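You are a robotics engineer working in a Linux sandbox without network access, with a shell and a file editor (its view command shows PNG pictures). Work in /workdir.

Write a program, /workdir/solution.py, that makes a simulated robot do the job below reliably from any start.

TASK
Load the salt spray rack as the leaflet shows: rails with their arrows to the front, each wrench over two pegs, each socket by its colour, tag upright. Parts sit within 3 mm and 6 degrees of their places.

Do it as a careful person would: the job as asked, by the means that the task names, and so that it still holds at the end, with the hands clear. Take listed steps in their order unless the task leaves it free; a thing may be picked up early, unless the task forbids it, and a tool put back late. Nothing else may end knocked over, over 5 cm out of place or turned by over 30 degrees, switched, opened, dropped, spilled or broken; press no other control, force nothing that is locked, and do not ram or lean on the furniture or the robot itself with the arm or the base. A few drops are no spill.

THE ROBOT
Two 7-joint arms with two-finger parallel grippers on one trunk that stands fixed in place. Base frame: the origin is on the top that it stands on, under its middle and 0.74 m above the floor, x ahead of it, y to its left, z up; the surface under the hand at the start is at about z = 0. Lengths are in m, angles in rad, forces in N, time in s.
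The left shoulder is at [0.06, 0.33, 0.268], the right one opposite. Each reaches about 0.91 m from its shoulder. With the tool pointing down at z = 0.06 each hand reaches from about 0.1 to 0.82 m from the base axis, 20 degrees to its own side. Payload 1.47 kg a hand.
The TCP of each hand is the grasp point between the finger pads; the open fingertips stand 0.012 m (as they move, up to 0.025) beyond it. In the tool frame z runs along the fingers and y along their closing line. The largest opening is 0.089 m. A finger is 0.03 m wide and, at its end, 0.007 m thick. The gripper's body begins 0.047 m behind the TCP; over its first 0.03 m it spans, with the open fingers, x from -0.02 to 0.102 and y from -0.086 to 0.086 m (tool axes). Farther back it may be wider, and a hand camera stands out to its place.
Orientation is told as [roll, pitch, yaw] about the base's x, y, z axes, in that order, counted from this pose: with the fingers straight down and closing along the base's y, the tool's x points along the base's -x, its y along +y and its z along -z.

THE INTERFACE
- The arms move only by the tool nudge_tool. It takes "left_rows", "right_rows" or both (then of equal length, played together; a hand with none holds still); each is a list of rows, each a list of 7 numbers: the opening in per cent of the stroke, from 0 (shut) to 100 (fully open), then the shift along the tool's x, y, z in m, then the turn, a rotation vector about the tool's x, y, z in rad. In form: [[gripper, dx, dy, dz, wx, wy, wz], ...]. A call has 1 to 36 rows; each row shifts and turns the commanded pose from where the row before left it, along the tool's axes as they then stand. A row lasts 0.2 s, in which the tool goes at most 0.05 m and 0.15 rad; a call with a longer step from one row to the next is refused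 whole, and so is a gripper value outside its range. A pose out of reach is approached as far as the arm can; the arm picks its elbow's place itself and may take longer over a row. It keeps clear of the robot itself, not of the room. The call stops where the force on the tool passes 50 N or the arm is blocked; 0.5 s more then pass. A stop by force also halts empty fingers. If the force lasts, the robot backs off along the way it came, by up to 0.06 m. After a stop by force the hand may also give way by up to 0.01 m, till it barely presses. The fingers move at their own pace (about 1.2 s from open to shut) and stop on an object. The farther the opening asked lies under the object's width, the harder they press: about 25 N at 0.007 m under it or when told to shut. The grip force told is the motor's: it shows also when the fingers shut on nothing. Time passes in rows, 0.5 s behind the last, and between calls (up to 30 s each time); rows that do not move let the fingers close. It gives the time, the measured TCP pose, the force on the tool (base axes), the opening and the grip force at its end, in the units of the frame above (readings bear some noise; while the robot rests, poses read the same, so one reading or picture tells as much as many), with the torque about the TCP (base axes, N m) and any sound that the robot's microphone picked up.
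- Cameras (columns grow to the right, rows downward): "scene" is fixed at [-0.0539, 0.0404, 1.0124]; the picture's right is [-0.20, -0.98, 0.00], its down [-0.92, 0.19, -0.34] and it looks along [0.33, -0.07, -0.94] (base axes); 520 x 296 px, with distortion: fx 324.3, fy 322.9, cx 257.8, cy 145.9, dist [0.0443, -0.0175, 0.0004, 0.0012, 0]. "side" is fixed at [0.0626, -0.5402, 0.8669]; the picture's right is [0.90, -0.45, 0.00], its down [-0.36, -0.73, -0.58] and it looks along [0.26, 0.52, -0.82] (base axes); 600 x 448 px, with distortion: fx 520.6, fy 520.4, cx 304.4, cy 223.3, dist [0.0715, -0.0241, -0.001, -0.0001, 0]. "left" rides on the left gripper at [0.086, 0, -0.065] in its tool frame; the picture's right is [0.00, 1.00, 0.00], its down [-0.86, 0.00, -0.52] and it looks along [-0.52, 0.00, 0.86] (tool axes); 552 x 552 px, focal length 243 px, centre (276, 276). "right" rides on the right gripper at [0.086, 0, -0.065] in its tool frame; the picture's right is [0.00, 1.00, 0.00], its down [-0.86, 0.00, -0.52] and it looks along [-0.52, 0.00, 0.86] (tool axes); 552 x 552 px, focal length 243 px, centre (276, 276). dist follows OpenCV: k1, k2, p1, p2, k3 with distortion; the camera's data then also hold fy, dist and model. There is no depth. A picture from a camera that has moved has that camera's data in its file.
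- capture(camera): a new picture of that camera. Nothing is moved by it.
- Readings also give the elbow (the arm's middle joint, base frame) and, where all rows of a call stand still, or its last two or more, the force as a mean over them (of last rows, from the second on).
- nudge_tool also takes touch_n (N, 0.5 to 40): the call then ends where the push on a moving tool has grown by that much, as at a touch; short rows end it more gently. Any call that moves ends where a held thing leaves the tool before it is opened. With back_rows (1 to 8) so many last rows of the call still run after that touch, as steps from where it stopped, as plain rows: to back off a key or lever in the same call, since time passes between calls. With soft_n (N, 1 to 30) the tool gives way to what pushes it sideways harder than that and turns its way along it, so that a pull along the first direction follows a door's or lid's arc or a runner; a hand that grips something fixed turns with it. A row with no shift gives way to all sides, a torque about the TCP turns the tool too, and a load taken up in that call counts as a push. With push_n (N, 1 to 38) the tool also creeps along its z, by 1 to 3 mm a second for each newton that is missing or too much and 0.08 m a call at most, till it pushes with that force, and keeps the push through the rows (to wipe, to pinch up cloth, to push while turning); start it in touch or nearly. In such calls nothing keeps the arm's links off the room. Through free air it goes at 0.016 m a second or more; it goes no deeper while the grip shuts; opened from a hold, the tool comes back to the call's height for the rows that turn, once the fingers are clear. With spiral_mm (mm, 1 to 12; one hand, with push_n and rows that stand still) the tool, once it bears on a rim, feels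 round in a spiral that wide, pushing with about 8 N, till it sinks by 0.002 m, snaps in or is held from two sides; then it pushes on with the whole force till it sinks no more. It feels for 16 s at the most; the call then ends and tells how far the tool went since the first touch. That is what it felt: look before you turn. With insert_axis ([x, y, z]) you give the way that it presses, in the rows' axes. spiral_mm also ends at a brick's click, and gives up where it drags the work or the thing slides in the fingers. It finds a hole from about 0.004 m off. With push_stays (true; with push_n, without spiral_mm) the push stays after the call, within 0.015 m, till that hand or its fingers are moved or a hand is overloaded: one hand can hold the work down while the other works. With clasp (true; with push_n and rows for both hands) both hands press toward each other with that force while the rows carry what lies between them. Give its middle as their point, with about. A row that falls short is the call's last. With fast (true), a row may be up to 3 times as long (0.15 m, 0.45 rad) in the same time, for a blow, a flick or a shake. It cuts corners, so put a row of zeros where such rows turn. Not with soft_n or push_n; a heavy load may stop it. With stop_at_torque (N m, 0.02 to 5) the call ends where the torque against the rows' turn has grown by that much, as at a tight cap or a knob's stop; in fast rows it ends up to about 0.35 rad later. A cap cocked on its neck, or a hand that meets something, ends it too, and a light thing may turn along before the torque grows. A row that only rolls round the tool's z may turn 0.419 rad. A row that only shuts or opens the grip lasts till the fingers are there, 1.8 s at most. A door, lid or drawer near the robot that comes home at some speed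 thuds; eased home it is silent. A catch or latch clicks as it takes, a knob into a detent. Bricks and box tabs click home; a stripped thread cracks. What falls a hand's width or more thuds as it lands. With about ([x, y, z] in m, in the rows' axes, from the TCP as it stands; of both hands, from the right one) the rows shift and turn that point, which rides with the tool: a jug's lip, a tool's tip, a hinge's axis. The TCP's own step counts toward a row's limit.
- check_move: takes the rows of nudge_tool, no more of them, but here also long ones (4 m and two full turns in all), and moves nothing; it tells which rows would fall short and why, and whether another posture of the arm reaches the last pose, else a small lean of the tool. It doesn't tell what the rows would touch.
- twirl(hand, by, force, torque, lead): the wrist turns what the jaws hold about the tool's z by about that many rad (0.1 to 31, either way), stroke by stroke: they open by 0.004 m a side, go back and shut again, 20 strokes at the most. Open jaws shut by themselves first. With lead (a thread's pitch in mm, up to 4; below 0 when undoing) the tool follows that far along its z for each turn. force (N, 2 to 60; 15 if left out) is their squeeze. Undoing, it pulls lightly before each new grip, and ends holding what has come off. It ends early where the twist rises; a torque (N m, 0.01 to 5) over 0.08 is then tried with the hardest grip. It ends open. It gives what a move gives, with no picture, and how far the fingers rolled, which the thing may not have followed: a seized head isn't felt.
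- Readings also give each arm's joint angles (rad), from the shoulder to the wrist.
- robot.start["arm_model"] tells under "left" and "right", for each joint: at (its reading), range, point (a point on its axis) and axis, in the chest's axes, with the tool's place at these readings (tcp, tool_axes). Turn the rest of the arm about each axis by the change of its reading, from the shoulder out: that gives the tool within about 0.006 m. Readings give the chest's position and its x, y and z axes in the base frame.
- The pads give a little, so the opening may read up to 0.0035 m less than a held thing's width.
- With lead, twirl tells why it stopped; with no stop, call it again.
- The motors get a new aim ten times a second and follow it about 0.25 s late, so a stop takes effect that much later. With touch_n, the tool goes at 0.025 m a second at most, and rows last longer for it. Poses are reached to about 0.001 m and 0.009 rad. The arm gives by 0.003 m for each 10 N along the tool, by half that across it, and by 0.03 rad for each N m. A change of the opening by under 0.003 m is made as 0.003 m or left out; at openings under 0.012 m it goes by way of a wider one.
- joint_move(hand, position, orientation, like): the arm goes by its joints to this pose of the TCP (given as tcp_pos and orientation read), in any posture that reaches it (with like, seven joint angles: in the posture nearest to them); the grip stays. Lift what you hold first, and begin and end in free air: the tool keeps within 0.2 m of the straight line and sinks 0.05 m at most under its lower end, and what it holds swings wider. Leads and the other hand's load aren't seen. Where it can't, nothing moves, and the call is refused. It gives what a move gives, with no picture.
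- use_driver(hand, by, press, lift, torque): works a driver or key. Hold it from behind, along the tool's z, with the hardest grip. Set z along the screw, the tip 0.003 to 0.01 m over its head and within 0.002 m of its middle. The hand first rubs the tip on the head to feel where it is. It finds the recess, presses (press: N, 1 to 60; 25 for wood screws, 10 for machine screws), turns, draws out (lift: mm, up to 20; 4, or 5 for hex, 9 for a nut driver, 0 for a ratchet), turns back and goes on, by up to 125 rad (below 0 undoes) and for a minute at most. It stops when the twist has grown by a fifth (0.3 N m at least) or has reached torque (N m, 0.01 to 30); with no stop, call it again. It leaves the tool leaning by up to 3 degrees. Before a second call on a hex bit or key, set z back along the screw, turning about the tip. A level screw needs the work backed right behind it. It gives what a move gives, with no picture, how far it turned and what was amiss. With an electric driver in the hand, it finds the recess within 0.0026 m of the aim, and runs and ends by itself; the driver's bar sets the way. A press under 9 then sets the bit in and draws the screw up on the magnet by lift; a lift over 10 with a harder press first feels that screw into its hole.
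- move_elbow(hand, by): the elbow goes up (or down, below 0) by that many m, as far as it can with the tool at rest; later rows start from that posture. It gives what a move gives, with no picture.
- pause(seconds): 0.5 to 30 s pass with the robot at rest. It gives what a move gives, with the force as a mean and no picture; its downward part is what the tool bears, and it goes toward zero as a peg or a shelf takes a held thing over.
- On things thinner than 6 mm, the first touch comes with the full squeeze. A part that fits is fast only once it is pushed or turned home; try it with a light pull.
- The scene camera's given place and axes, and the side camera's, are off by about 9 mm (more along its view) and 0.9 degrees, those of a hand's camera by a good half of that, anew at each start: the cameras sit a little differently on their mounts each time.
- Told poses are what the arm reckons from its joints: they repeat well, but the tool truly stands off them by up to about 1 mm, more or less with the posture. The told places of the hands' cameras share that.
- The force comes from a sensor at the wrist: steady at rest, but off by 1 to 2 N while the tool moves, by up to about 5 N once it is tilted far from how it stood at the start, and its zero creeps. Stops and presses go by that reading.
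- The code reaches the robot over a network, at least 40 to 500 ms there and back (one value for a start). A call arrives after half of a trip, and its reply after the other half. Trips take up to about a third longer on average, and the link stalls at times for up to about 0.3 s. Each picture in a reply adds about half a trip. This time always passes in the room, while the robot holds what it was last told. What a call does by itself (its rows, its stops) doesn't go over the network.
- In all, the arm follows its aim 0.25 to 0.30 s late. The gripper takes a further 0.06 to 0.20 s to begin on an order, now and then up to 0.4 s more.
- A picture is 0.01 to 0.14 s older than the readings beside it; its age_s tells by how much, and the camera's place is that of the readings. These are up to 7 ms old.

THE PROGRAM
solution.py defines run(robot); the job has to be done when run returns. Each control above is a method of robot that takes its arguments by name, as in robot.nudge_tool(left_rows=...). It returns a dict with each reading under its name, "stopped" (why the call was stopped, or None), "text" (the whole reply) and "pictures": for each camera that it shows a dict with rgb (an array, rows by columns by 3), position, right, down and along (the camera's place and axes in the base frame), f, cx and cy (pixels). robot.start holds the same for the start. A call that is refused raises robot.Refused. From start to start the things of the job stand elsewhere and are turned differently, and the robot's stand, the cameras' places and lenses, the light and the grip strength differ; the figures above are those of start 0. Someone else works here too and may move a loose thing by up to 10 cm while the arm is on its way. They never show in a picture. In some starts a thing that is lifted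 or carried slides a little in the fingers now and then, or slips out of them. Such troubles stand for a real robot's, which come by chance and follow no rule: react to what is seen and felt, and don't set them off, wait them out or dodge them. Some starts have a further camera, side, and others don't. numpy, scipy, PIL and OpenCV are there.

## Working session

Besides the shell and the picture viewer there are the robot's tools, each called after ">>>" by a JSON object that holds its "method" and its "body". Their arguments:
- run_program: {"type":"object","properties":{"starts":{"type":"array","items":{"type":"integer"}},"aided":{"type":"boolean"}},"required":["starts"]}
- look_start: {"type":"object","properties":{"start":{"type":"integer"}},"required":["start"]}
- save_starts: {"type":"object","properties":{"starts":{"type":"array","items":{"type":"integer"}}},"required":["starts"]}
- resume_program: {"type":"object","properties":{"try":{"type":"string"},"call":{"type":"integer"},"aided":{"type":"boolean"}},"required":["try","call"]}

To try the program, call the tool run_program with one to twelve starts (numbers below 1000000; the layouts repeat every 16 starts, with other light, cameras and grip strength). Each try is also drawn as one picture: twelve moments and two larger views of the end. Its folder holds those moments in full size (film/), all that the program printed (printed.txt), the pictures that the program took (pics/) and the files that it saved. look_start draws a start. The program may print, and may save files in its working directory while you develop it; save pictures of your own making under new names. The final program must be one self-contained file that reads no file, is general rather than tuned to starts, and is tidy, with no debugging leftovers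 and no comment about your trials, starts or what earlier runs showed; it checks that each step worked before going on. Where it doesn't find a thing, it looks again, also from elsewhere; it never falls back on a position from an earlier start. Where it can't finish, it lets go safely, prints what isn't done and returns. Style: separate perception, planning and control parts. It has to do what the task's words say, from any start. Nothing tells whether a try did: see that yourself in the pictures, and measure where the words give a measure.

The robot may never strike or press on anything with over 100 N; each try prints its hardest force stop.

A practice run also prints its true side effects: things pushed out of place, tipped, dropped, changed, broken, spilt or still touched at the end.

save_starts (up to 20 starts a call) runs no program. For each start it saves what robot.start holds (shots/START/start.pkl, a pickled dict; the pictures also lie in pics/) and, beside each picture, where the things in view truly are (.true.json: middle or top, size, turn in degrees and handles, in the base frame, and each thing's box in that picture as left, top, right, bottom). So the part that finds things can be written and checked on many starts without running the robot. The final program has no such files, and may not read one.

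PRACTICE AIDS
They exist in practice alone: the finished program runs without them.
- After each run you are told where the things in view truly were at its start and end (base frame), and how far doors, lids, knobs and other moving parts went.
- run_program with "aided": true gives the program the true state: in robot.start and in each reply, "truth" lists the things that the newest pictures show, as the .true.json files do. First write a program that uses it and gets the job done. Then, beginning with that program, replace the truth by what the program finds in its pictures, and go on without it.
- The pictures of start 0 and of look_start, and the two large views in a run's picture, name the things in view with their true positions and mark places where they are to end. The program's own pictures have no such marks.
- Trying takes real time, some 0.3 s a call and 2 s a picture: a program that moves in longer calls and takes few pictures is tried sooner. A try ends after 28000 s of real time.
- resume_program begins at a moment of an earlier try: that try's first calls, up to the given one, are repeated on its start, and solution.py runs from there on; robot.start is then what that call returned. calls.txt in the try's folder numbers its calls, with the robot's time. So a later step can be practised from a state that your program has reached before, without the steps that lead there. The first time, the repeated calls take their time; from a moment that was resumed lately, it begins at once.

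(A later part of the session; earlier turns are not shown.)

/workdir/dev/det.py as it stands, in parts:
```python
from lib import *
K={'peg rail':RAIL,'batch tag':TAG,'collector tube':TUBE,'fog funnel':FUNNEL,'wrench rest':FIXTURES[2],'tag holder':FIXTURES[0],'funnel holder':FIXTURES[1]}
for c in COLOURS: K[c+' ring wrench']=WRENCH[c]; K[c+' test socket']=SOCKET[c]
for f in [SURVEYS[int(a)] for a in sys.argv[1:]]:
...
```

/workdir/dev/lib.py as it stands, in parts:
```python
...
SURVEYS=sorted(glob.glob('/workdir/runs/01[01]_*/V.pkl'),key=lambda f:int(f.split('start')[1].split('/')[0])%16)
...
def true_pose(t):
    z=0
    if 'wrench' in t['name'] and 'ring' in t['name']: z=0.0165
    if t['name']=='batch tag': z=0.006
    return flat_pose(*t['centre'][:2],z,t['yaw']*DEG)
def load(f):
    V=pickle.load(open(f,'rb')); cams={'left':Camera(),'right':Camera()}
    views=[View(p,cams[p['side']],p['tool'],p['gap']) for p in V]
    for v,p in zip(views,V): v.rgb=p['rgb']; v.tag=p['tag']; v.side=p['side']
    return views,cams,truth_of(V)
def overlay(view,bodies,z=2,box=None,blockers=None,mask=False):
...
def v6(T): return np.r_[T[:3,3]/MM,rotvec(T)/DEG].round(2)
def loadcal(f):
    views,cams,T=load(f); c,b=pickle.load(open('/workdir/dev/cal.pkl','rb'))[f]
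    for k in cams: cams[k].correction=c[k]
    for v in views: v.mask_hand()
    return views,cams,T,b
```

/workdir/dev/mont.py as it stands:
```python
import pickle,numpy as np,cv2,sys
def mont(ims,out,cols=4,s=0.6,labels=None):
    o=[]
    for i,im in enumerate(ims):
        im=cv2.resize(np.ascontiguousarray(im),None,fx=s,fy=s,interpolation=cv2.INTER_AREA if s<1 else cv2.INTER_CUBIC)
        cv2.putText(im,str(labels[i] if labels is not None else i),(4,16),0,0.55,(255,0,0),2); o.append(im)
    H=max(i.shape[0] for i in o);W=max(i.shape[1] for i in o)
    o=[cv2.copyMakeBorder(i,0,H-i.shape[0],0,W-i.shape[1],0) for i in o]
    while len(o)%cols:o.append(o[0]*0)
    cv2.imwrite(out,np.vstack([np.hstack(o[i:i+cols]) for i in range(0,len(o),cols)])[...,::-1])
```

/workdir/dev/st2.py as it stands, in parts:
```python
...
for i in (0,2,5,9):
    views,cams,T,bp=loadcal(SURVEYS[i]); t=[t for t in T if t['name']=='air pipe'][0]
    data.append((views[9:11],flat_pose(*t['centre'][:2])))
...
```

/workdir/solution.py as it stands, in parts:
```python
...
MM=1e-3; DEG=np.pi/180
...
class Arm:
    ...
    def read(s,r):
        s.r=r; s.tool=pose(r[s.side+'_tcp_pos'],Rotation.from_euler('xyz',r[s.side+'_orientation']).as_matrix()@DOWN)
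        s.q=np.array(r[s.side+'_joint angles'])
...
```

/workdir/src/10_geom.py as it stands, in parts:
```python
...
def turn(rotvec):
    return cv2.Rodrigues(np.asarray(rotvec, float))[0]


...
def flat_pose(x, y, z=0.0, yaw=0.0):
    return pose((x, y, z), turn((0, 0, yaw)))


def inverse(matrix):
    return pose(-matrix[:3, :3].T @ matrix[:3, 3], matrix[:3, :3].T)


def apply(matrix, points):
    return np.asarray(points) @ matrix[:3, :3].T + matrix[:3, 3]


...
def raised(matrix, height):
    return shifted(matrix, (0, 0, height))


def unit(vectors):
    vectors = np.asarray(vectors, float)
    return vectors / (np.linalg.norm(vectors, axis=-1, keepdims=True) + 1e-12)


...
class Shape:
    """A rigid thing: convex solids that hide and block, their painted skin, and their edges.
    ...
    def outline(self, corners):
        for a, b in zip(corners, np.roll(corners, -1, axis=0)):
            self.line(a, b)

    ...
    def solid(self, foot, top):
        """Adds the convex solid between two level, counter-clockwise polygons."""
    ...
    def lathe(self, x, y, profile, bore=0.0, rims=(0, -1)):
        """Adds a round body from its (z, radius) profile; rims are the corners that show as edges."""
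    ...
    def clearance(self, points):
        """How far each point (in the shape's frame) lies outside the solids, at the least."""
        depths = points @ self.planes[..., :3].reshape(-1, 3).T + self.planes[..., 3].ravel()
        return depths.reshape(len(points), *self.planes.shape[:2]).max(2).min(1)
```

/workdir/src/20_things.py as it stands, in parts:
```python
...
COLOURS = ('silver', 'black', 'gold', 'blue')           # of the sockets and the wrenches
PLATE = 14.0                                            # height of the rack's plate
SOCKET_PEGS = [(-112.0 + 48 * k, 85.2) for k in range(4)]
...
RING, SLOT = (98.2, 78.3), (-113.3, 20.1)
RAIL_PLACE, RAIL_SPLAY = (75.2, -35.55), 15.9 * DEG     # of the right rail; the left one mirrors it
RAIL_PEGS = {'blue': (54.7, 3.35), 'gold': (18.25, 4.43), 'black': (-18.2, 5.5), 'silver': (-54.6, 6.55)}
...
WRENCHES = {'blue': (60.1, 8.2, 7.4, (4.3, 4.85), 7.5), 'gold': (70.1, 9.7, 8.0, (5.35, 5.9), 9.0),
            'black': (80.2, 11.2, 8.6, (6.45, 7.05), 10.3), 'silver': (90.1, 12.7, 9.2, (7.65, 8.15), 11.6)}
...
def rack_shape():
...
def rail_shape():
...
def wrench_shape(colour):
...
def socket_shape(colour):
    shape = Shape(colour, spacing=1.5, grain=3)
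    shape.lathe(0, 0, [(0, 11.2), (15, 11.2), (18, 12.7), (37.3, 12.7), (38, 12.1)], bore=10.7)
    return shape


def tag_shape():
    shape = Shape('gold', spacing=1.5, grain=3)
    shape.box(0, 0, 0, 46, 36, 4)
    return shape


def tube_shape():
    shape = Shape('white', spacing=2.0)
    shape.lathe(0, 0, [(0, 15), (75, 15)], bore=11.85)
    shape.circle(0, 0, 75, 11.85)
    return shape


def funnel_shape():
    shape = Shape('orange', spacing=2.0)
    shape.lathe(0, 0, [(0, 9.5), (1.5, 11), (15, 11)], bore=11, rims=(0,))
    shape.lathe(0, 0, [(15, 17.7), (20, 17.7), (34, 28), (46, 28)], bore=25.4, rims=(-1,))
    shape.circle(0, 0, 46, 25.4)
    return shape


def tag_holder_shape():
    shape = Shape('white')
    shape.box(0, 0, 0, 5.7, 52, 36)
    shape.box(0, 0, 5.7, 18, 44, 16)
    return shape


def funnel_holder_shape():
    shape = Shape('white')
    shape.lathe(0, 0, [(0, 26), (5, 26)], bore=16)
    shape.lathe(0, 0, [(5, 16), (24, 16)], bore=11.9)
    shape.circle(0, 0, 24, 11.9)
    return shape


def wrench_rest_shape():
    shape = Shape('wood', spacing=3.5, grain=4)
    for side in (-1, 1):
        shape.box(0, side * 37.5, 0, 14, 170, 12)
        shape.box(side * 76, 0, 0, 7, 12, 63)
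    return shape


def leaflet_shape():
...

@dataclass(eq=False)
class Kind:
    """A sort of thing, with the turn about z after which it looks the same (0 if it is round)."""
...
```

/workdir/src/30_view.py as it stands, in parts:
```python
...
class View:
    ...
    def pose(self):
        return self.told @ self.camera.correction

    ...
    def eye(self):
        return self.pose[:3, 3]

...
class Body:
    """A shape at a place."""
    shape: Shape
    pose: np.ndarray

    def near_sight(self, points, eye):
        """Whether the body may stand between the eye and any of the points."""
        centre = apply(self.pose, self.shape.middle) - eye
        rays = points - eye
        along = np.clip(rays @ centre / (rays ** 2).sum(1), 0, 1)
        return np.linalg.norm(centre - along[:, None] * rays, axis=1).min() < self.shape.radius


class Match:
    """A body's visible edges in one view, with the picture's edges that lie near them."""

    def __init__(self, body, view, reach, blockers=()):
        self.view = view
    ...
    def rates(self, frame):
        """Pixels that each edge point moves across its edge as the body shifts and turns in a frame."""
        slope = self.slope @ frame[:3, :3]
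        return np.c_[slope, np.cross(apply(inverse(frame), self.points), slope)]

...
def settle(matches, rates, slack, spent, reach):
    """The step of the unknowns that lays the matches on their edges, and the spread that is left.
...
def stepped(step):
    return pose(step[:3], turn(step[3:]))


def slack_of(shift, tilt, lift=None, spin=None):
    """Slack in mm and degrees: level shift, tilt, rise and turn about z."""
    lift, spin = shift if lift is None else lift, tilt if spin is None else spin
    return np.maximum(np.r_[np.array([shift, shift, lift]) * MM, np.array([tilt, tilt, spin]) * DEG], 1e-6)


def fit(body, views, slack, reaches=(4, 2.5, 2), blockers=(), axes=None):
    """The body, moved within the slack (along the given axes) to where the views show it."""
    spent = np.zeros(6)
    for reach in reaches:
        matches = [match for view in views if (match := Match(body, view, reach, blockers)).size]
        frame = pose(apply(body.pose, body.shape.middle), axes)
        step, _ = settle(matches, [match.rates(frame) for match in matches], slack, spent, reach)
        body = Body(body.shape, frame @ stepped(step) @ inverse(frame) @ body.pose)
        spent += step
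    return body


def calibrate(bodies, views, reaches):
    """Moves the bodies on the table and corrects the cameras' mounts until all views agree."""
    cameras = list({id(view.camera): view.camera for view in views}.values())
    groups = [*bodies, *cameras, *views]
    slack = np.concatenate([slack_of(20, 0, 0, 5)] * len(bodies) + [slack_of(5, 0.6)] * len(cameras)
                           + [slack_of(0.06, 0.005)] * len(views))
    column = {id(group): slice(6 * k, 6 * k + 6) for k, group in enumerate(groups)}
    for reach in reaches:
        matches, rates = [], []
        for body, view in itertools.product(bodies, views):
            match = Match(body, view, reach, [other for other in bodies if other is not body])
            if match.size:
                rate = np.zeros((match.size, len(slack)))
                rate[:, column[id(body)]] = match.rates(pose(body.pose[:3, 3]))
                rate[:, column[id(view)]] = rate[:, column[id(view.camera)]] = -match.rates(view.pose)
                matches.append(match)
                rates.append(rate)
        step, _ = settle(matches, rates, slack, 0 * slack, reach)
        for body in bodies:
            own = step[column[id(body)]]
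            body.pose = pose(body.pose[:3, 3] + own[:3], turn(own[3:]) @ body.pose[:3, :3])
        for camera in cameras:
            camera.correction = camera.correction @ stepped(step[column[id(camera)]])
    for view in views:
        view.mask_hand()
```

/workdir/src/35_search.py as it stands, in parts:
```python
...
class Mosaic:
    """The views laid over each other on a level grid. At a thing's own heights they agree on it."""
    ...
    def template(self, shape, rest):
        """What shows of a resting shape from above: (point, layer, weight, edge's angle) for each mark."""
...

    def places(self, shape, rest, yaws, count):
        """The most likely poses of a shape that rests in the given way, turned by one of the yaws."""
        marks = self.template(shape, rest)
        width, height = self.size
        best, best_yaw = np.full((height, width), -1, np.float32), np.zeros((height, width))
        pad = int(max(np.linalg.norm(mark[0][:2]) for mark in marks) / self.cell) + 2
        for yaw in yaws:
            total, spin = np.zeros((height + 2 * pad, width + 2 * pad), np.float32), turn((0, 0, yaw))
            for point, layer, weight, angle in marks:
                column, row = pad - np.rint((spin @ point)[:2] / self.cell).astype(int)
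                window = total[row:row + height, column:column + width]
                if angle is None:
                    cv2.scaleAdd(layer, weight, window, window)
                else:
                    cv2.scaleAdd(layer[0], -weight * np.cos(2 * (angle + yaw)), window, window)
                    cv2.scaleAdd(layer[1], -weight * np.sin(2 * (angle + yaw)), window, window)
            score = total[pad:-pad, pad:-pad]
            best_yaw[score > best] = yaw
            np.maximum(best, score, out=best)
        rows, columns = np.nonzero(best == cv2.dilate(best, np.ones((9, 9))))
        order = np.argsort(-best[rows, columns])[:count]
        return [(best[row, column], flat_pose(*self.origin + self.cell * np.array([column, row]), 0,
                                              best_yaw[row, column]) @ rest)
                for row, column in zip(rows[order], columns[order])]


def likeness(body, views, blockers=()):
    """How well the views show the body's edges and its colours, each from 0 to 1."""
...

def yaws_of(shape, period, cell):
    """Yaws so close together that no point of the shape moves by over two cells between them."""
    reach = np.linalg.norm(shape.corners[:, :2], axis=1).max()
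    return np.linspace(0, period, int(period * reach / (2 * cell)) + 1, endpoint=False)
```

View /workdir/v/a.png

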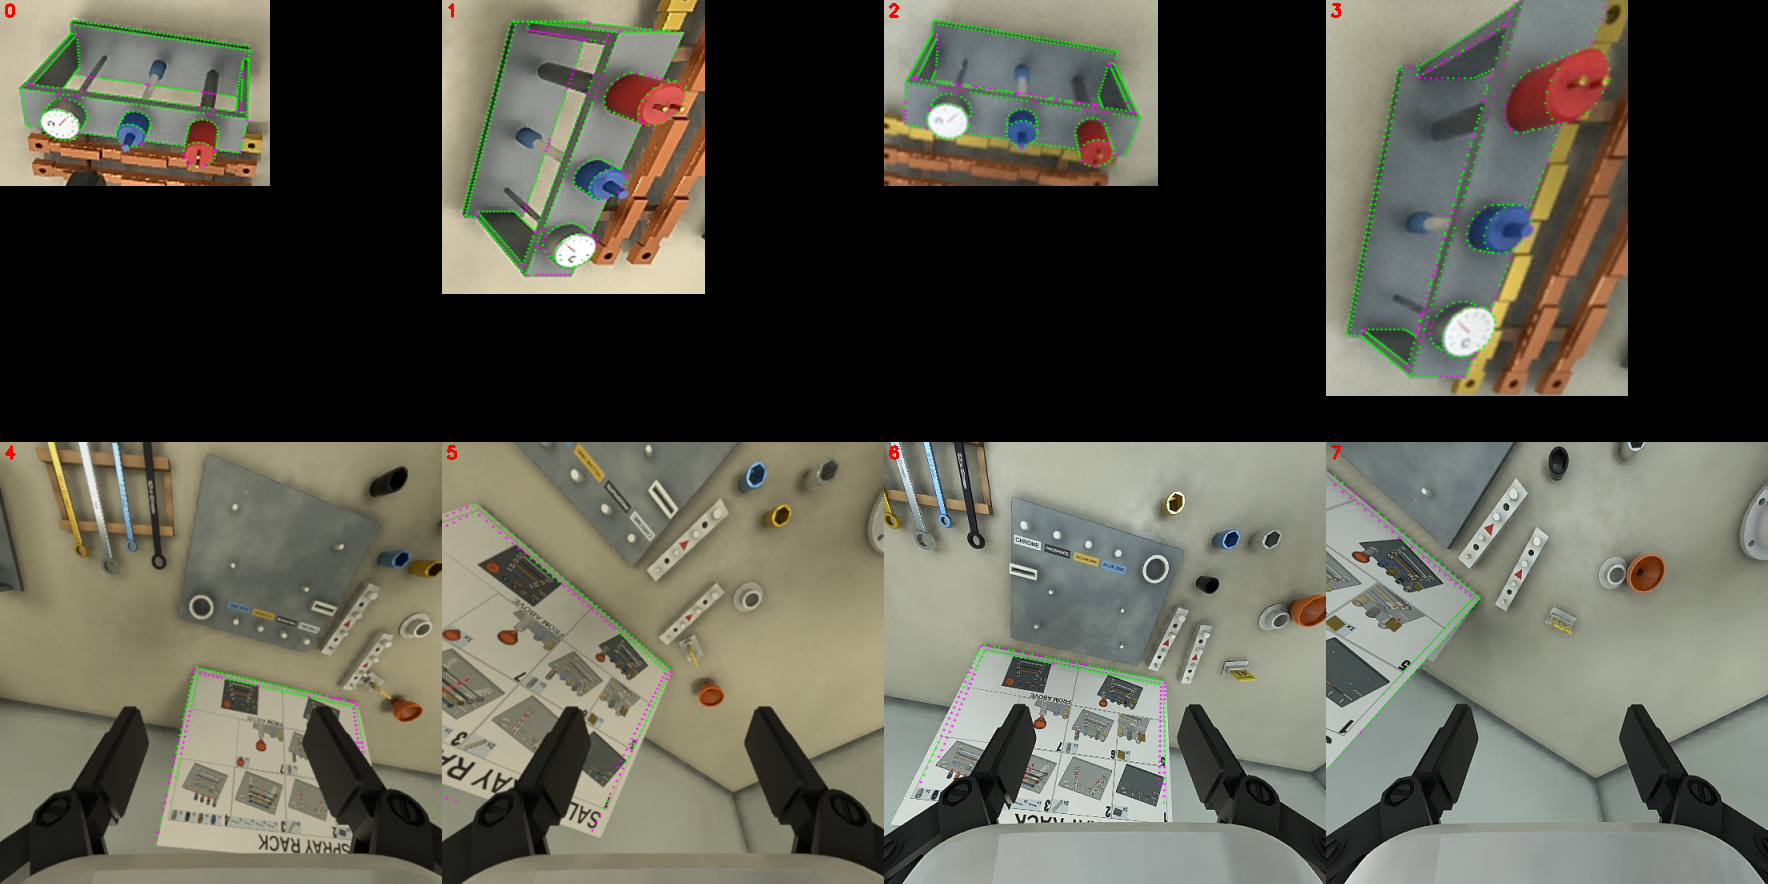

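```bash
cd /workdir; python3 - <<'E'
s=open('src/20_things.py').read()
i=s.index('@dataclass(eq=False)\nclass Kind')
s=s[:i]+'''def instrument_stand_shape():
    shape = Shape('slate', spacing=4, grain=6)
    shape.box(0, 0, 0, 8, 188, 63)
    shape.box(0, 0, 102, 110, 188, 40)
    for side in (-1, 1):
        shape.box(side * 91, 0, 8, 102, 6, 40)
    for x, shape.colour, radius, top in ((-58, 'white', 16, 126), (0, 'blue', 12, 127), (58, 'red', 13, 139)):
        shape.lathe(x, 0, [(110, radius), (top, radius)])
    return shape


def robot_shape():
    """The robot's two columns and its camera mast, in the base frame."""
    shape = Shape(spacing=50, grain=9)
    for side, (z0, z1, radius) in itertools.product((-1, 1), ((0, 12, 63), (12, 190, 50), (190, 340, 68))):
        shape.lathe(60, side * 330, [(z0, radius), (z1, radius)])
    shape.lathe(0, 0, [(0, 50), (68, 50)])
    shape.box(-10, 0, 68, 112, 140, 56)
    shape.lathe(-60, 0, [(112, 27), (700, 27)])
    return shape


@dataclass(eq=False)
class Grip:
    """Where a part may be pinched (mm), how far the fingertips then reach past that point, and the cost."""
    middle: tuple
    axis: tuple
    width: float
    depths: tuple
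    cost: float = 0.0


def round_grips(height, width, depths, cost=0.0):
    return [Grip((0, 0, height), (np.cos(angle), np.sin(angle), 0), width, depths, cost)
            for angle in np.arange(0, 180, 15) * DEG]


@dataclass(eq=False)
class Kind:
    """A sort of thing."""
    name: str
    shape: Shape
    period: float                       # the turn about z after which it looks the same; 0 if it is round
    stand: float = 0.0                  # the height of its frame where it is laid out
    grips: list = ()
    tumbles: tuple = ()                 # turns (degrees) that bring it from upright to another way to rest

    def rests(self, heights):
        """The poses in which it may rest on surfaces of these heights, its middle over the origin."""
        for height, tumble in itertools.product(heights, ((0, 0, 0), *self.tumbles)):
            rotation = turn(np.multiply(tumble, DEG))
            x, y, _ = rotation @ self.shape.middle
            yield pose((-x, -y, height - (self.shape.corners @ rotation[2]).min()), rotation)


X, Y, Z = np.eye(3)
OVER = ((90, 0, 0), (180, 0, 0))
RACK = Kind('rack', rack_shape(), 2 * np.pi)
RAIL = Kind('rail', rail_shape(), 2 * np.pi, 0,
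            [Grip((0, y, 13), X, 22, (8, 2), abs(y) / 40) for y in range(-54, 55, 18)]
            + [Grip((0, y, 18), Z, 36, (7, 2), 1) for y in (-54.6, -18.2, 18.25, 54.7)],
            ((0, 90, 0), (0, -90, 0), (90, 0, 0), (-90, 0, 0)))
WRENCH = {colour: Kind(f'{colour} wrench', wrench_shape(colour), np.pi, 16.5 * MM,
                       [Grip((x, 0, 0), Y, WRENCHES[colour][4], (8, 2.2), abs(x) / 10) for x in (0, -15, 15)])
          for colour in COLOURS}
SOCKET = {colour: Kind(f'{colour} socket', socket_shape(colour), 0, 0, round_grips(27, 25.4, (9, 3)), OVER)
          for colour in COLOURS}
TAG = Kind('tag', tag_shape(), np.pi, 6 * MM,
           [Grip((0, 0, 34), Y, 4, (12, 4)), Grip((0, 0, 34), X, 36, (12, 4, 0.5), 1.5)], ((90, 0, 0), (0, 90, 0)))
TUBE = Kind('tube', tube_shape(), 0, 0, round_grips(58, 30, (12, 4)) + round_grips(40, 30, (8,), 1), OVER)
FUNNEL = Kind('funnel', funnel_shape(), 0, 0, round_grips(40, 56, (10, 4)), ((62.4, 0, 0), (180, 0, 0)))
TAG_HOLDER = Kind('tag holder', tag_holder_shape(), np.pi)
FURNITURE = [Kind('leaflet', leaflet_shape(), 2 * np.pi), Kind('instrument stand', instrument_stand_shape(), 2 * np.pi),
             Kind('funnel holder', funnel_holder_shape(), 0), Kind('wrench rest', wrench_rest_shape(), np.pi)]


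@dataclass(eq=False)
class Step:
    """A part's place in the rack's frame, and how far it goes down over its pegs or into its hole."""
    name: str
    kind: Kind
    place: np.ndarray
    depth: float


def leaflet_steps():
    def step(name, kind, x, y, z, depth, yaw=0.0):
        return Step(name or kind.name, kind, flat_pose(x * MM, y * MM, z * MM, yaw), depth * MM)

    x, y = RAIL_PLACE
    steps = [step(f'{name} rail', RAIL, side * x, y, PLATE, 16, side * RAIL_SPLAY)
             for name, side in (('left', -1), ('right', 1))]
    steps += [step('', WRENCH[colour], 0, y + along * np.cos(RAIL_SPLAY), 36 + WRENCHES[colour][2] / 2, 14)
              for colour, (along, _) in RAIL_PEGS.items()]
    steps += [step('', SOCKET[colour], *place, PLATE, 20) for colour, place in zip(COLOURS, SOCKET_PEGS)]
    return steps + [step('', TAG, *SLOT, PLATE, 12), step('', TUBE, *RING, PLATE, 16),
                    step('', FUNNEL, *RING, 74, 15)]


STEPS = leaflet_steps()
'''
open('src/20_things.py','w').write(s)

s=open('src/35_search.py').read()
i=s.index('def yaws_of')
s=s[:i].rstrip()+'\n'
s=s.replace('''    def places(self, shape, rest, yaws, count):
        """The most likely poses of a shape that rests in the given way, turned by one of the yaws."""
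        marks = self.template(shape, rest)
''','''    def places(self, shape, rest, period, count):
        """The most likely poses of a shape that rests in the given way, turned by up to the period."""
        marks = self.template(shape, rest)
''').replace('''        for yaw in yaws:
''','''        for yaw in np.linspace(0, period, int(period * (pad - 2) / 2) + 1, endpoint=False):
''')
open('src/35_search.py','w').write(s)

s=open('src/30_view.py').read()
i=s.index('def fit('); j=s.index('def calibrate')
s=s[:i]+'''def fit(body, views, slack, reaches=(4, 2.5, 2), blockers=(), axes=None, riders=()):
    """The body, moved within the slack (along the given axes) to where the views show it and its riders."""
    group, spent = [body, *riders], np.zeros(6)
    for reach in reaches:
        matches = [Match(member, view, reach, [*blockers, *(other for other in group if other is not member)])
                   for member, view in itertools.product(group, views)]
        matches = [match for match in matches if match.size]
        frame = pose(group[0].middle, axes)
        step, _ = settle(matches, [match.rates(frame) for match in matches], slack, spent, reach)
        group = [Body(member.shape, frame @ stepped(step) @ inverse(frame) @ member.pose) for member in group]
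        spent += step
    return group[0]


'''+s[j:]
s=s.replace('''    pose: np.ndarray

    def near_sight(self, points, eye):
        """Whether the body may stand between the eye and any of the points."""
        centre = apply(self.pose, self.shape.middle) - eye
''','''    pose: np.ndarray

    @property
    def middle(self):
        return apply(self.pose, self.shape.middle)

    @property
    def skin(self):
        return apply(self.pose, self.shape.skin)

    def near_sight(self, points, eye):
        """Whether the body may stand between the eye and any of the points."""
        centre = self.middle - eye
''')
open('src/30_view.py','w').write(s)
E
cat > dev/rk.py <<'E'
from lib import *
for f in SURVEYS:
    views,cams,T=load(f); t=time.time()
    sv=views[:6]
    t0=true_pose([t for t in T if t['name']=='rack base'][0])
    M=Mosaic(sv,((-0.1,-0.65),(0.8,0.65)),0.006)
    pl=M.places(RACK.shape,pose(),2*np.pi,3)
    print(f[14:26],'%.1f'%(time.time()-t),[(round(float(s),2),v6(inverse(t0)@p)[[0,1,5]].round().tolist()) for s,p in pl])
    cams['left'].correction=pose()
    s=''
    for q in range(4):
        cams['left'].correction=pose()
        b=Body(RACK.shape,pl[0][1]@flat_pose(0,0,0,q*np.pi/2)); calibrate([b],sv,(16,12,8,5,3)); s+=' | %s e%.2f c%.2f'%(v6(inverse(t0)@b.pose)[[0,1,5]].round(),*likeness(b,sv))
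    print('     ',s,'%.1f'%(time.time()-t))
E
cd dev; python3 rk.py
```

```text
010_start0/V 1.0 [(0.51, [-1.0, -10.0, -1.0]), (0.27, [-152.0, -73.0, 175.0]), (0.27, [-344.0, -76.0, -95.0])]
       | [ 0.  0. -1.] e0.70 c0.83 | [ -3. -10.  88.] e0.13 c0.22 | [  -1.   -6. -180.] e0.20 c0.27 | [ -6. -14. -94.] e0.14 c0.24 3.1
011_start17/ 0.9 [(0.67, [5.0, 0.0, 2.0]), (0.3, [-125.0, -117.0, 178.0]), (0.27, [61.0, 8.0, -2.0])]
       | [ 0. -0.  0.] e0.76 c0.89 | [ -1. -18.  88.] e0.17 c0.22 | [   1.   -0. -180.] e0.36 c0.30 | [  6. -20. -88.] e0.16 c0.26 2.6
011_start18/ 0.8 [(0.56, [-1.0, 2.0, -2.0]), (0.27, [99.0, 48.0, 2.0]), (0.26, [83.0, -157.0, -170.0])]
       | [-0. -1. -0.] e0.75 c0.86 | [-7. -5. 86.] e0.13 c0.22 | [  0.  -1. 180.] e0.33 c0.29 | [ -2.  -6. -93.] e0.11 c0.25 3.0
011_start19/ 0.9 [(0.72, [3.0, 1.0, 1.0]), (0.29, [201.0, 5.0, 107.0]), (0.28, [-41.0, 120.0, -171.0])]
       | [-1.  0.  0.] e0.69 c0.88 | [ 4.  2. 94.] e0.11 c0.22 | [  -1.    0. -180.] e0.29 c0.26 | [ 11.   2. -88.] e0.12 c0.24 2.8
011_start20/ 0.8 [(0.46, [-0.0, 7.0, -2.0]), (0.25, [-6.0, 122.0, 154.0]), (0.25, [-72.0, -46.0, 166.0])]
       | [-0.  0. -0.] e0.72 c0.88 | [-9. 21. 93.] e0.14 c0.24 | [ -1.   0. 180.] e0.29 c0.29 | [  5.  17. -93.] e0.18 c0.25 2.5
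011_start21/ 0.5 [(0.53, [-4.0, 8.0, -1.0]), (0.28, [428.0, 7.0, 89.0]), (0.24, [74.0, -5.0, -9.0])]
       | [ 1. -0.  0.] e0.77 c0.87 | [-4.  4. 85.] e0.14 c0.19 | [   0.   -0. -180.] e0.36 c0.26 | [  1.   1. -93.] e0.15 c0.20 2.3
011_start22/ 0.9 [(0.52, [11.0, -4.0, 3.0]), (0.26, [-102.0, 79.0, 97.0]), (0.26, [107.0, 50.0, 3.0])]
       | [-1. -1.  0.] e0.75 c0.89 | [ 9. 10. 97.] e0.11 c0.23 | [   1.   -6. -180.] e0.26 c0.26 | [ 23.  12. -89.] e0.15 c0.25 2.7
011_start23/ 0.7 [(0.46, [3.0, 8.0, -3.0]), (0.25, [58.0, 7.0, 1.0]), (0.24, [-169.0, -151.0, -171.0])]
       | [-1.  1. -0.] e0.67 c0.87 | [-1.  7. 90.] e0.14 c0.25 | [ -1.   1. 180.] e0.24 c0.30 | [  2.   4. -91.] e0.14 c0.30 2.3
011_start24/ 0.6 [(0.55, [0.0, 1.0, -0.0]), (0.31, [96.0, 55.0, -0.0]), (0.29, [0.0, 61.0, 4.0])]
       | [-2.  0.  0.] e0.73 c0.88 | [ 3. 10. 93.] e0.11 c0.26 | [  -2.   -1. -180.] e0.28 c0.28 | [  4.   9. -91.] e0.12 c0.30 2.2
011_start25/ 1.0 [(0.66, [2.0, 1.0, -1.0]), (0.31, [52.0, 196.0, -107.0]), (0.3, [-103.0, 164.0, -165.0])]
       | [-0.  1. -0.] e0.76 c0.90 | [-6.  4. 93.] e0.10 c0.23 | [  -0.    1. -180.] e0.29 c0.26 | [ 14.  -6. -88.] e0.14 c0.28 3.0
010_start10/ 0.9 [(0.49, [2.0, -9.0, -0.0]), (0.28, [590.0, 45.0, 98.0]), (0.27, [-154.0, 297.0, -176.0])]
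       | [-0. -1. -0.] e0.76 c0.91 | [ -5. -12.  90.] e0.13 c0.23 | [ -0.  -1. 180.] e0.29 c0.29 | [  4. -11. -89.] e0.16 c0.27 3.9
011_start27/ 0.8 [(0.61, [5.0, 1.0, 2.0]), (0.33, [1.0, 49.0, 2.0]), (0.29, [-188.0, -28.0, 151.0])]
       | [2. 0. 0.] e0.71 c0.84 | [ 5. 13. 94.] e0.15 c0.26 | [   3.   -4. -180.] e0.26 c0.28 | [ 11.  15. -89.] e0.21 c0.30 2.8
011_start28/ 0.8 [(0.57, [-4.0, 4.0, -1.0]), (0.29, [-134.0, 120.0, -173.0]), (0.28, [-3.0, 58.0, 3.0])]
       | [ 1.  1. -0.] e0.74 c0.89 | [-14.   8.  91.] e0.14 c0.26 | [   1.    1. -180.] e0.33 c0.29 | [ -8.  14. -94.] e0.11 c0.26 3.1
010_start13/ 0.8 [(0.57, [-0.0, -5.0, -1.0]), (0.3, [76.0, -114.0, -95.0]), (0.28, [86.0, -259.0, -1.0])]
       | [0. 0. 0.] e0.80 c0.90 | [ 19. -15.  93.] e0.23 c0.24 | [   4.   -2. -179.] e0.30 c0.30 | [ 14. -23. -88.] e0.19 c0.30 2.4
011_start30/ 0.8 [(0.62, [-4.0, 1.0, -2.0]), (0.3, [-106.0, 171.0, -178.0]), (0.29, [-24.0, 66.0, -29.0])]
       | [ 0. -0. -0.] e0.74 c0.90 | [-20.  10.  91.] e0.17 c0.25 | [  0.  -0. 180.] e0.30 c0.29 | [-15.  11. -93.] e0.15 c0.25 3.4
```

```bash
cd /workdir; cat > src/40_scene.py <<'E'


# ======================================================================================
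# Perception 3: the scene
# ======================================================================================

TABLE = np.array([(-0.12, -0.68), (0.72, 0.65)])
ROBOT = Body(robot_shape(), pose())
FOUND, GONE = 0.36, 0.24                # the credit that shows a thing to be at a place, or not to be there
RESTING, FALLEN = slack_of(4, 0.3, 0.4, 4), slack_of(4, 6, 3, 6)


def credit(body, views, blockers=()):
    edges, colours = likeness(body, views, blockers)
    return edges * min(1, colours / 0.6)


def overlap(a, b):
    """Whether two bodies take up the same room."""
    if np.linalg.norm(a.middle - b.middle) > a.shape.radius + b.shape.radius:
        return False
    return any(np.mean(one.shape.clearance(apply(inverse(one.pose), other.skin[::5])) < 0.5 * MM) > 0.25
               for one, other in ((a, b), (b, a)))


class Thing(Body):
    """A loose thing where it was last seen. It is lost until found, and once that place shows empty."""

    def __init__(self, kind):
        super().__init__(kind.shape, None)
        self.kind, self.lost, self.slack = kind, True, RESTING
        self.step = None                # the step that has put it on the rack


class Scene:
    def __init__(self):
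        self.rack, self.tag_holder = Thing(RACK), Thing(TAG_HOLDER)
        self.parts = [Thing(step.kind) for step in STEPS]
        self.furniture = [Thing(kind) for kind in FURNITURE]

    @property
    def load(self):
        return [part for part in self.parts if part.step]

    def others(self, *left_out):
        things = (self.rack, self.tag_holder, *self.furniture, *self.parts)
        return [ROBOT, *(thing for thing in things if thing.pose is not None and thing not in left_out)]

    def find_rack(self, views):
        """Finds the rack before the cameras are calibrated, and calibrates them roughly on it."""
        for _, place in Mosaic(views, TABLE, 6 * MM).places(RACK.shape, pose(), RACK.period, 2):
            self.rack.pose = place
            calibrate([self.rack], views, (16, 12, 8, 5, 3))
            if credit(self.rack, views) > FOUND:
                self.rack.lost = False
                return
            for view in views:
                view.camera.correction = pose()

    def search(self, things, views, area=TABLE, fallen=False):
        """Searches the area for lost things: as they are laid out or, if fallen, resting in any way."""
        known = [body for body in self.others(*things) if body is ROBOT or not body.lost]
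        mosaics = {cell: Mosaic(views, area, cell) for cell in (2.5 * MM, 6 * MM)}
        finds = []
        for kind in dict.fromkeys(thing.kind for thing in things):
            mosaic = mosaics[6 * MM if kind.shape.radius > 0.11 else 2.5 * MM]
            ways = [(flat_pose(0, 0, kind.stand), kind.period, RESTING)]
            if fallen:
                ways += [(rest, kind.period if rest[2, 2] ** 2 > 0.99 else 2 * np.pi, FALLEN)
                         for rest in kind.rests((0, 14 * MM, 42 * MM))]
            places = [(score, place, slack) for rest, period, slack in ways
                      for score, place in mosaic.places(kind.shape, rest, period, 4)]
            for _, place, slack in sorted(places, key=lambda entry: -entry[0])[:12]:
                body = fit(Body(kind.shape, place), views, slack, (6, 4, 2.5), known)
                finds.append((credit(body, views, known), kind, body, slack))
        for score, kind, body, slack in sorted(finds, key=lambda entry: -entry[0]):
            wanted = [thing for thing in things if thing.lost and thing.kind is kind]
            if wanted and score > FOUND and not any(overlap(body, other) for other in known):
                wanted[0].pose, wanted[0].lost, wanted[0].slack = body.pose, False, slack
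                known.append(body)
E
cat > dev/sc.py <<'E'
from lib import *
NAME={'rail':'peg rail','tag':'batch tag','tube':'collector tube','funnel':'fog funnel','instrument stand':'air pipe'}
def tname(k): return NAME.get(k.name) or k.name.replace(' wrench',' ring wrench').replace(' socket',' test socket')
out={}
for i in map(int,sys.argv[1:]):
    f=SURVEYS[i]; views,cams,T,bp=loadcal(f); t=time.time()
    S=Scene(); S.rack.pose=bp; S.rack.lost=False
    S.search(S.furniture,views); t1=time.time(); S.search(S.parts,views)
    s=''
    for th in S.furniture+S.parts:
        if th.lost: s+=' | LOST '+th.kind.name; continue
        c=th.middle; d=min([np.linalg.norm(c[:2]-t_['centre'][:2]) for t_ in T if t_['name']==tname(th.kind)]+[np.nan])
        s+=' | %s %.1f %.2f'%(th.kind.name[:2]+th.kind.name.split()[-1][:1],d*1000,credit(th,views,S.others(th)))
    print(i,'%.0f+%.0fs'%(t1-t,time.time()-t1),s,flush=True)
    pickle.dump([th.pose for th in S.furniture+S.parts],open('scene%d.pkl'%i,'wb'))
E
cd dev; export OMP_NUM_THREADS=1 OPENBLAS_NUM_THREADS=1; (python3 sc.py 0 1 2 3 4 5 6 7 > o1.txt &  python3 sc.py 8 9 10 11 12 13 14 > o2.txt; wait); cat o1.txt o2.txt
```

```text
0 10+21s  | lel 8.8 0.45 | ins 0.8 0.73 | fuh 0.3 0.81 | wrr 5.9 0.59 | rar 0.5 0.72 | rar 0.6 0.69 | blw 1.1 0.70 | gow 0.7 0.69 | blw 0.8 0.68 | siw 0.8 0.64 | sis 0.3 0.58 | bls 0.6 0.70 | gos 0.3 0.70 | bls 0.5 0.70 | tat 0.7 0.54 | tut 0.6 0.62 | fuf 0.6 0.69
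1 11+23s  | lel 1.7 0.67 | ins 1.1 0.66 | fuh 0.7 0.86 | wrr 4.7 0.54 | rar 1.0 0.80 | rar 0.9 0.75 | blw 0.6 0.69 | gow 0.7 0.68 | blw 1.2 0.67 | siw 1.0 0.69 | sis 0.7 0.54 | bls 0.5 0.77 | gos 1.1 0.71 | bls 0.5 0.72 | tat 1.1 0.57 | tut 0.7 0.76 | fuf 0.9 0.74
2 11+20s  | lel 4.4 0.59 | ins 0.5 0.67 | fuh 0.1 0.82 | LOST wrench rest | rar 0.5 0.75 | rar 0.4 0.73 | blw 1.1 0.71 | gow 1.3 0.67 | blw 1.1 0.66 | siw 1.2 0.60 | sis 0.5 0.59 | bls 0.7 0.74 | gos 0.5 0.70 | bls 0.1 0.70 | tat 1.0 0.55 | tut 0.7 0.66 | fuf 0.7 0.68
3 10+25s  | lel 6.3 0.50 | ins 0.8 0.69 | fuh 1.2 0.82 | wrr 5.2 0.53 | rar 0.8 0.75 | rar 1.3 0.75 | blw 1.3 0.66 | gow 1.1 0.66 | blw 1.0 0.63 | siw 1.2 0.59 | sis 0.6 0.47 | bls 1.1 0.72 | gos 1.0 0.70 | bls 0.8 0.66 | tat 1.0 0.57 | tut 0.6 0.65 | fuf 1.2 0.67
4 10+22s  | lel 8.3 0.44 | ins 0.9 0.73 | fuh 0.4 0.85 | wrr 5.1 0.53 | rar 0.8 0.75 | rar 0.8 0.74 | blw 0.5 0.73 | gow 1.1 0.69 | blw 0.7 0.68 | siw 1.4 0.67 | sis 0.2 0.61 | bls 1.0 0.71 | gos 0.7 0.69 | bls 0.3 0.71 | tat 0.5 0.58 | tut 0.6 0.70 | fuf 0.9 0.74
5 9+24s  | lel nan 0.66 | ins 0.8 0.73 | fuh 0.4 0.89 | wrr 6.2 0.61 | rar 0.2 0.81 | rar 0.3 0.80 | blw 0.7 0.77 | gow 0.3 0.75 | blw 0.2 0.76 | siw 0.3 0.71 | sis 0.4 0.61 | bls 0.8 0.82 | gos 0.3 0.75 | bls 0.5 0.73 | tat 0.5 0.63 | tut 0.2 0.77 | fuf 0.4 0.79
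6 9+21s  | lel 3.5 0.60 | ins 0.7 0.70 | fuh nan 0.87 | wrr 6.6 0.56 | rar 1.1 0.79 | rar 0.8 0.78 | blw 1.1 0.72 | gow 0.9 0.73 | blw 0.6 0.70 | siw 0.9 0.66 | sis 0.7 0.67 | bls 1.2 0.80 | gos 1.1 0.78 | bls 0.9 0.78 | tat 0.6 0.60 | tut 0.4 0.75 | fuf 0.3 0.80
7 8+16s  | LOST leaflet | ins 0.5 0.72 | fuh 0.9 0.81 | wrr 6.3 0.54 | rar 0.9 0.69 | rar 1.3 0.62 | blw 0.5 0.65 | gow 0.5 0.69 | blw 0.4 0.62 | siw 0.4 0.62 | sis 0.5 0.53 | bls 1.0 0.65 | gos 0.8 0.68 | bls 0.8 0.69 | tat 0.3 0.50 | tut 2.0 0.64 | fuf 1.4 0.67
8 10+22s  | lel 5.4 0.56 | ins 1.3 0.73 | fuh 1.6 0.83 | wrr 6.5 0.56 | rar 1.5 0.72 | rar 1.9 0.70 | blw 1.0 0.64 | gow 1.8 0.65 | blw 1.1 0.62 | siw 1.2 0.60 | sis 1.0 0.56 | bls 2.0 0.72 | gos 1.5 0.72 | bls 1.7 0.71 | tat 1.6 0.60 | tut 1.3 0.64 | fuf 1.6 0.74
9 10+20s  | lel 9.9 0.49 | ins 1.0 0.75 | fuh 0.5 0.85 | wrr 5.9 0.56 | rar 0.9 0.79 | rar 0.5 0.79 | blw 0.4 0.75 | gow 0.7 0.71 | blw 0.9 0.73 | siw 0.8 0.67 | sis 0.0 0.64 | bls 0.5 0.79 | gos 0.3 0.74 | bls 0.4 0.76 | tat 0.3 0.59 | tut 0.7 0.73 | fuf 0.4 0.79
10 11+18s  | lel 6.5 0.52 | ins 0.6 0.69 | fuh 0.6 0.86 | wrr 5.0 0.56 | rar 0.2 0.75 | rar 0.4 0.71 | blw 0.2 0.71 | gow 0.8 0.68 | blw 0.5 0.68 | siw 0.8 0.65 | sis 1.5 0.59 | bls 1.0 0.79 | gos 0.9 0.70 | bls 0.7 0.73 | LOST tag | tut 0.8 0.71 | fuf 1.4 0.70
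11 9+25s  | lel 10.1 0.47 | ins 0.5 0.72 | fuh 0.7 0.80 | wrr 4.8 0.53 | rar 0.8 0.71 | rar 1.0 0.71 | blw 0.6 0.73 | gow 0.9 0.69 | blw 0.4 0.70 | siw 0.7 0.64 | sis 0.6 0.58 | bls 1.1 0.70 | gos 0.9 0.71 | bls 0.9 0.67 | tat 0.6 0.56 | tut 0.8 0.63 | fuf 0.8 0.71
12 7+20s  | lel 3.4 0.52 | ins 1.0 0.62 | fuh 0.3 0.84 | LOST wrench rest | rar 0.4 0.79 | rar 0.9 0.74 | blw 1.1 0.67 | gow 0.6 0.65 | blw 1.1 0.63 | siw 1.4 0.55 | sis 0.7 0.58 | bls 0.7 0.73 | gos 0.7 0.72 | bls 0.5 0.69 | tat 0.2 0.60 | tut 0.4 0.72 | fuf 0.5 0.71
13 10+20s  | lel 3.6 0.58 | ins 2.0 0.74 | fuh nan 0.80 | wrr 4.7 0.57 | rar 1.4 0.79 | rar 0.8 0.76 | blw 1.1 0.74 | gow 0.9 0.73 | blw 0.8 0.72 | siw 0.7 0.66 | sis 0.6 0.64 | bls 1.1 0.78 | gos 0.4 0.72 | bls 1.0 0.74 | tat 1.5 0.52 | tut 1.2 0.74 | fuf 0.4 0.80
14 12+21s  | lel 7.6 0.45 | ins 0.7 0.73 | fuh nan 0.86 | wrr 4.8 0.57 | rar 0.1 0.81 | rar 0.3 0.77 | blw 0.2 0.74 | gow 0.6 0.72 | blw 0.3 0.70 | siw 0.9 0.65 | sis 0.7 0.59 | bls 0.3 0.78 | gos 0.2 0.74 | bls 0.5 0.75 | tat 2.4 0.44 | tut 0.4 0.76 | fuf 1.0 0.72
```

```bash
cd /workdir/dev; cat > q.py <<'E'
from lib import *
ims=[]
views,cams,T,bp=loadcal(SURVEYS[10]); t=[t for t in T if t['name']=='batch tag'][0]
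b=Body(TAG.shape,true_pose(t)); h=Body(TAG_HOLDER.shape,raised(b.pose,-0.006))
b2=fit(b,views,RESTING,(6,4,2.5),riders=[h]); print(v6(inverse(b.pose)@b2.pose),likeness(b2,views),likeness(b2,views,[h]))
M=Mosaic(views,TABLE,0.0025); print([(round(float(s),2),v6(p)[[0,1,5]]) for s,p in M.places(TAG.shape,flat_pose(0,0,0.006),np.pi,8)],v6(b.pose))
for k in (1,2,3): ims.append(overlay(views[k],[b,h],4,'auto'))
views,cams,T,bp=loadcal(SURVEYS[5]); t=[t for t in T if t['name']=='wrench rest'][0]
for k in (9,10): ims.append(overlay(views[k],[Body(FURNITURE[3].shape,true_pose(t))],3,'auto'))
views,cams,T,bp=loadcal(SURVEYS[7]); print([t for t in T if t['name']=='leaflet'])
M=Mosaic(views,TABLE,0.006)
for s,p in M.places(FURNITURE[0].shape,pose(),2*np.pi,4):
    b=fit(Body(FURNITURE[0].shape,p),views,slack_of(10,0,0,4),(12,8,4,2.5)); print(s,v6(p),v6(b.pose),likeness(b,views))
ims+=[views[0].rgb,views[1].rgb,views[9].rgb]
mont(ims,'../v/a.png',4,0.8)
E
python3 q.py
```

```text
[-0.26 -0.18  0.38  0.16 -0.22  0.06] (np.float64(0.5642816692666914), np.float32(0.5186251)) (np.float64(0.618676456325706), np.float32(0.7214846))
[(0.7, array([ 232.5, -435. ,    0. ])), (0.69, array([352.5 , 107.5 ,  81.82])), (0.68, array([452.5 , 430.  ,  81.82])), (0.68, array([ 322.5 , -225.  ,   16.36])), (0.65, array([ 297.5, -227.5,    0. ])), (0.62, array([ 367.5, -220. ,    0. ])), (0.62, array([ 280., -230.,    0.])), (0.61, array([ 370., -435.,    0.]))] [452. 430.   6.  -0.  -0. -92.]
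[{'name': 'leaflet', 'centre': [0.662, -0.037, 0.133], 'size': [0.42, 0.193, 0.265], 'yaw': -87.0, 'tilt': 0, 'foot_top_z': [0.0, 0.265]}]
0.5426499 [648.   -44.     0.     0.     0.    91.86] [660.77 -42.98   0.    -0.    -0.    96.26] (np.float64(0.2032438945100444), np.float32(1.0))
0.5129111 [582.   -32.     0.     0.     0.    99.31] [582.66 -40.02   0.     0.     0.    98.19] (np.float64(0.1985462232958742), np.float32(0.34226447))
0.49795595 [684.   -44.     0.     0.     0.    91.86] [669.83 -47.57  -0.     0.    -0.    89.78] (np.float64(0.2516137362420714), np.float64(0.0))
0.4549725 [558.   106.     0.     0.     0.    96.83] [556.68 104.16   0.     0.     0.    97.33] (np.float64(0.18616424322307476), np.float32(0.21742418))
```

View /workdir/v/a.png

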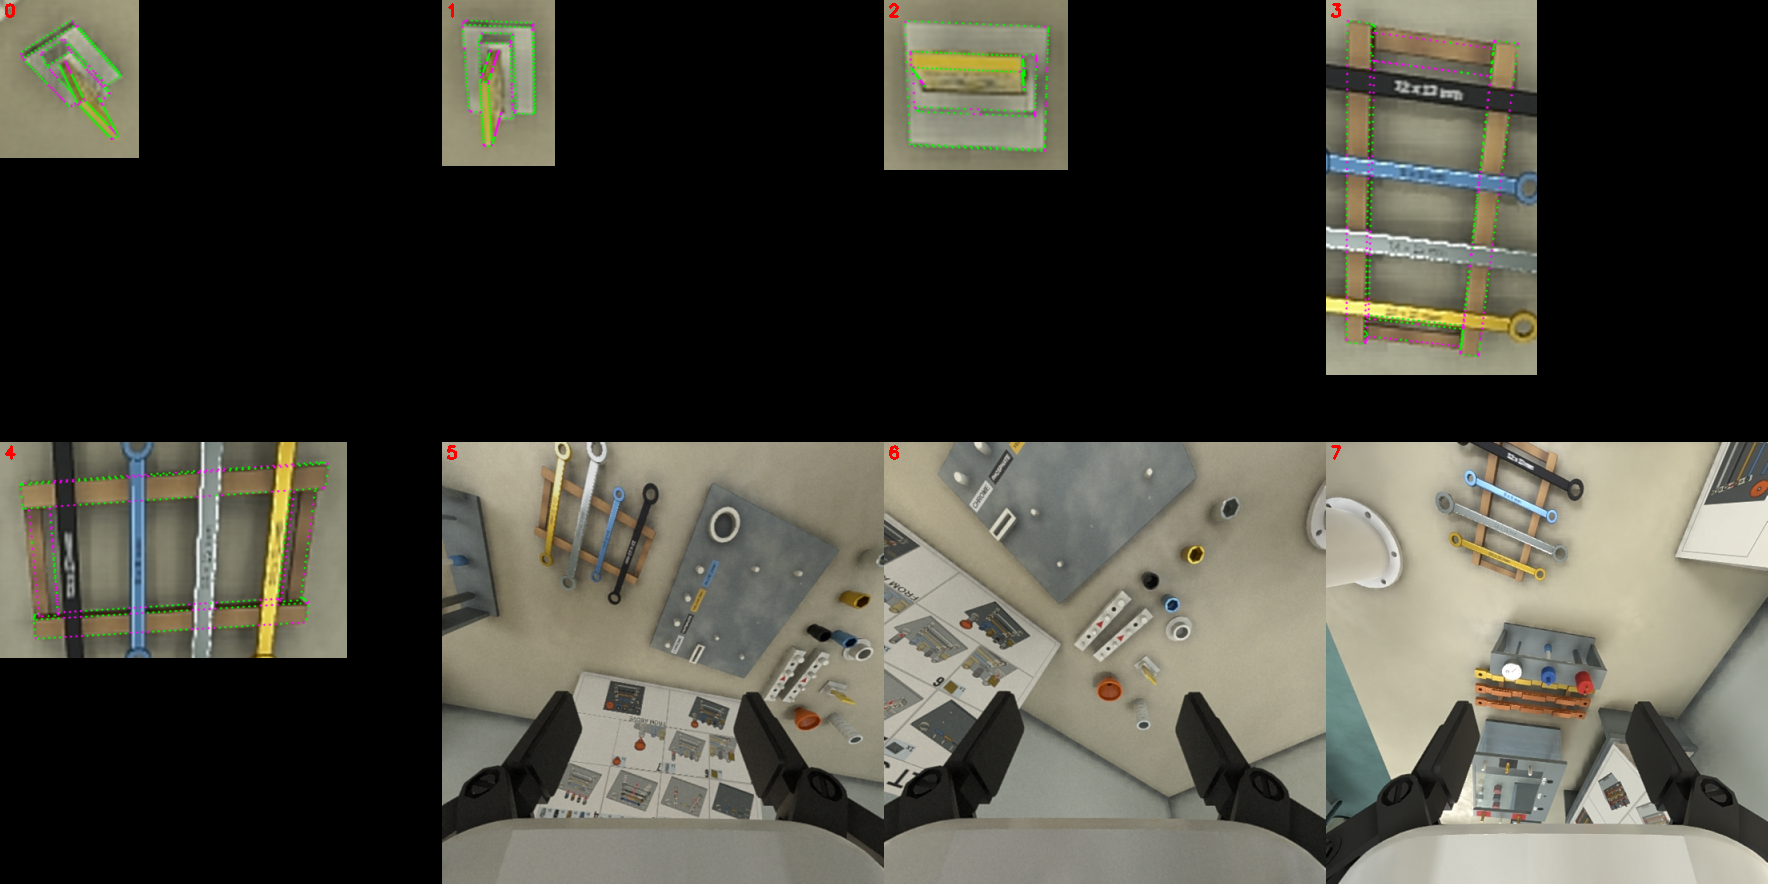

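```bash
cd /workdir/dev; cat > lf.py <<'E'
from lib import *
def leaf(p):
    shape = Shape('white', spacing=10, grain=8)
    w,y0,z0,y1,z1,a,b,c=p
    foot, top = ([(-w, y, z), (w, y, z), (w, 193, z), (-w, 193, z)] for y, z in ((y0, z0), (y1, z1)))
    shape.solid(foot, top)
    face = np.array([foot[0], foot[1], top[1], top[0]], float)
    shape.outline(face); u=unit(face[3]-face[0])
    shape.outline(face + [a*X+b*u, -a*X+b*u, -a*X-c*u, a*X-c*u])
    return shape
def rest(p):
    shape = Shape('wood', spacing=3.5, grain=4)
    for side in (-1, 1):
        shape.box(0, side * p[0], 0, 14, p[1], p[2])
        shape.box(side * p[3], 0, 0, p[4], p[5], 2*p[0]-p[2])
    return shape
def tune(make,p,data,steps):
    def score(p,s=1.2):
        sh=make(p); tot=0;w=0
        for vs,b in data:
            for v in vs:
                m=Match(Body(sh,b.pose),v,3)
                if m.size: tot+=m.weight@(m.strength*np.exp(-0.5*(m.offsets/s)**2)).max(1); w+=m.weight.sum()
        return tot/w
    for st in steps:
        for k in range(len(p)):
            c=[p[k]+d*st for d in (-3,-2,-1,0,1,2,3)]; c=[x for x in c if x>0 or k==1]
            p[k]=c[int(np.argmax([score(np.r_[p[:k],x,p[k+1:]]) for x in c]))]
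        for vs,b in data: b.pose=fit(Body(make(p),b.pose),vs,slack_of(1,0,0,.5),(3,2)).pose
        print(p,score(p))
D=[];E=[]
for i in (3,13,10,12,14,7):
    views,cams,T,bp=loadcal(SURVEYS[i]); t=[t for t in T if t['name']=='leaflet'][0]
    D.append(([views[k] for k in (0,1,2,8,9,13)],Body(None,flat_pose(*t['centre'][:2],0,t['yaw']*DEG)@flat_pose(0,-0.096,0))))
    E.append((views[9:11],Body(None,true_pose([t for t in T if t['name']=='wrench rest'][0]))))
tune(leaf,np.array([210,0,2,186,264,10,12,49.]),D,(3,2,1,1))
tune(rest,np.array([37.5,170,12,80,7,10.]),E,(1,.5))
E
python3 lf.py
```

```text
[213.   0.   2. 177. 273.   1.   3.  49.] 0.7127185708743387
[211.   0.   2. 175. 275.   1.   3.  49.] 0.741852241151516
[211.   0.   2. 172. 275.   1.   3.  49.] 0.7480262752714685
[211.   0.   2. 171. 276.   1.   3.  49.] 0.7499719301692922
[ 37.5 169.   12.   80.    4.    9. ] 0.607500704885288
[ 37.5 168.5  11.5  80.5   3.    9. ] 0.6212292119786598
```

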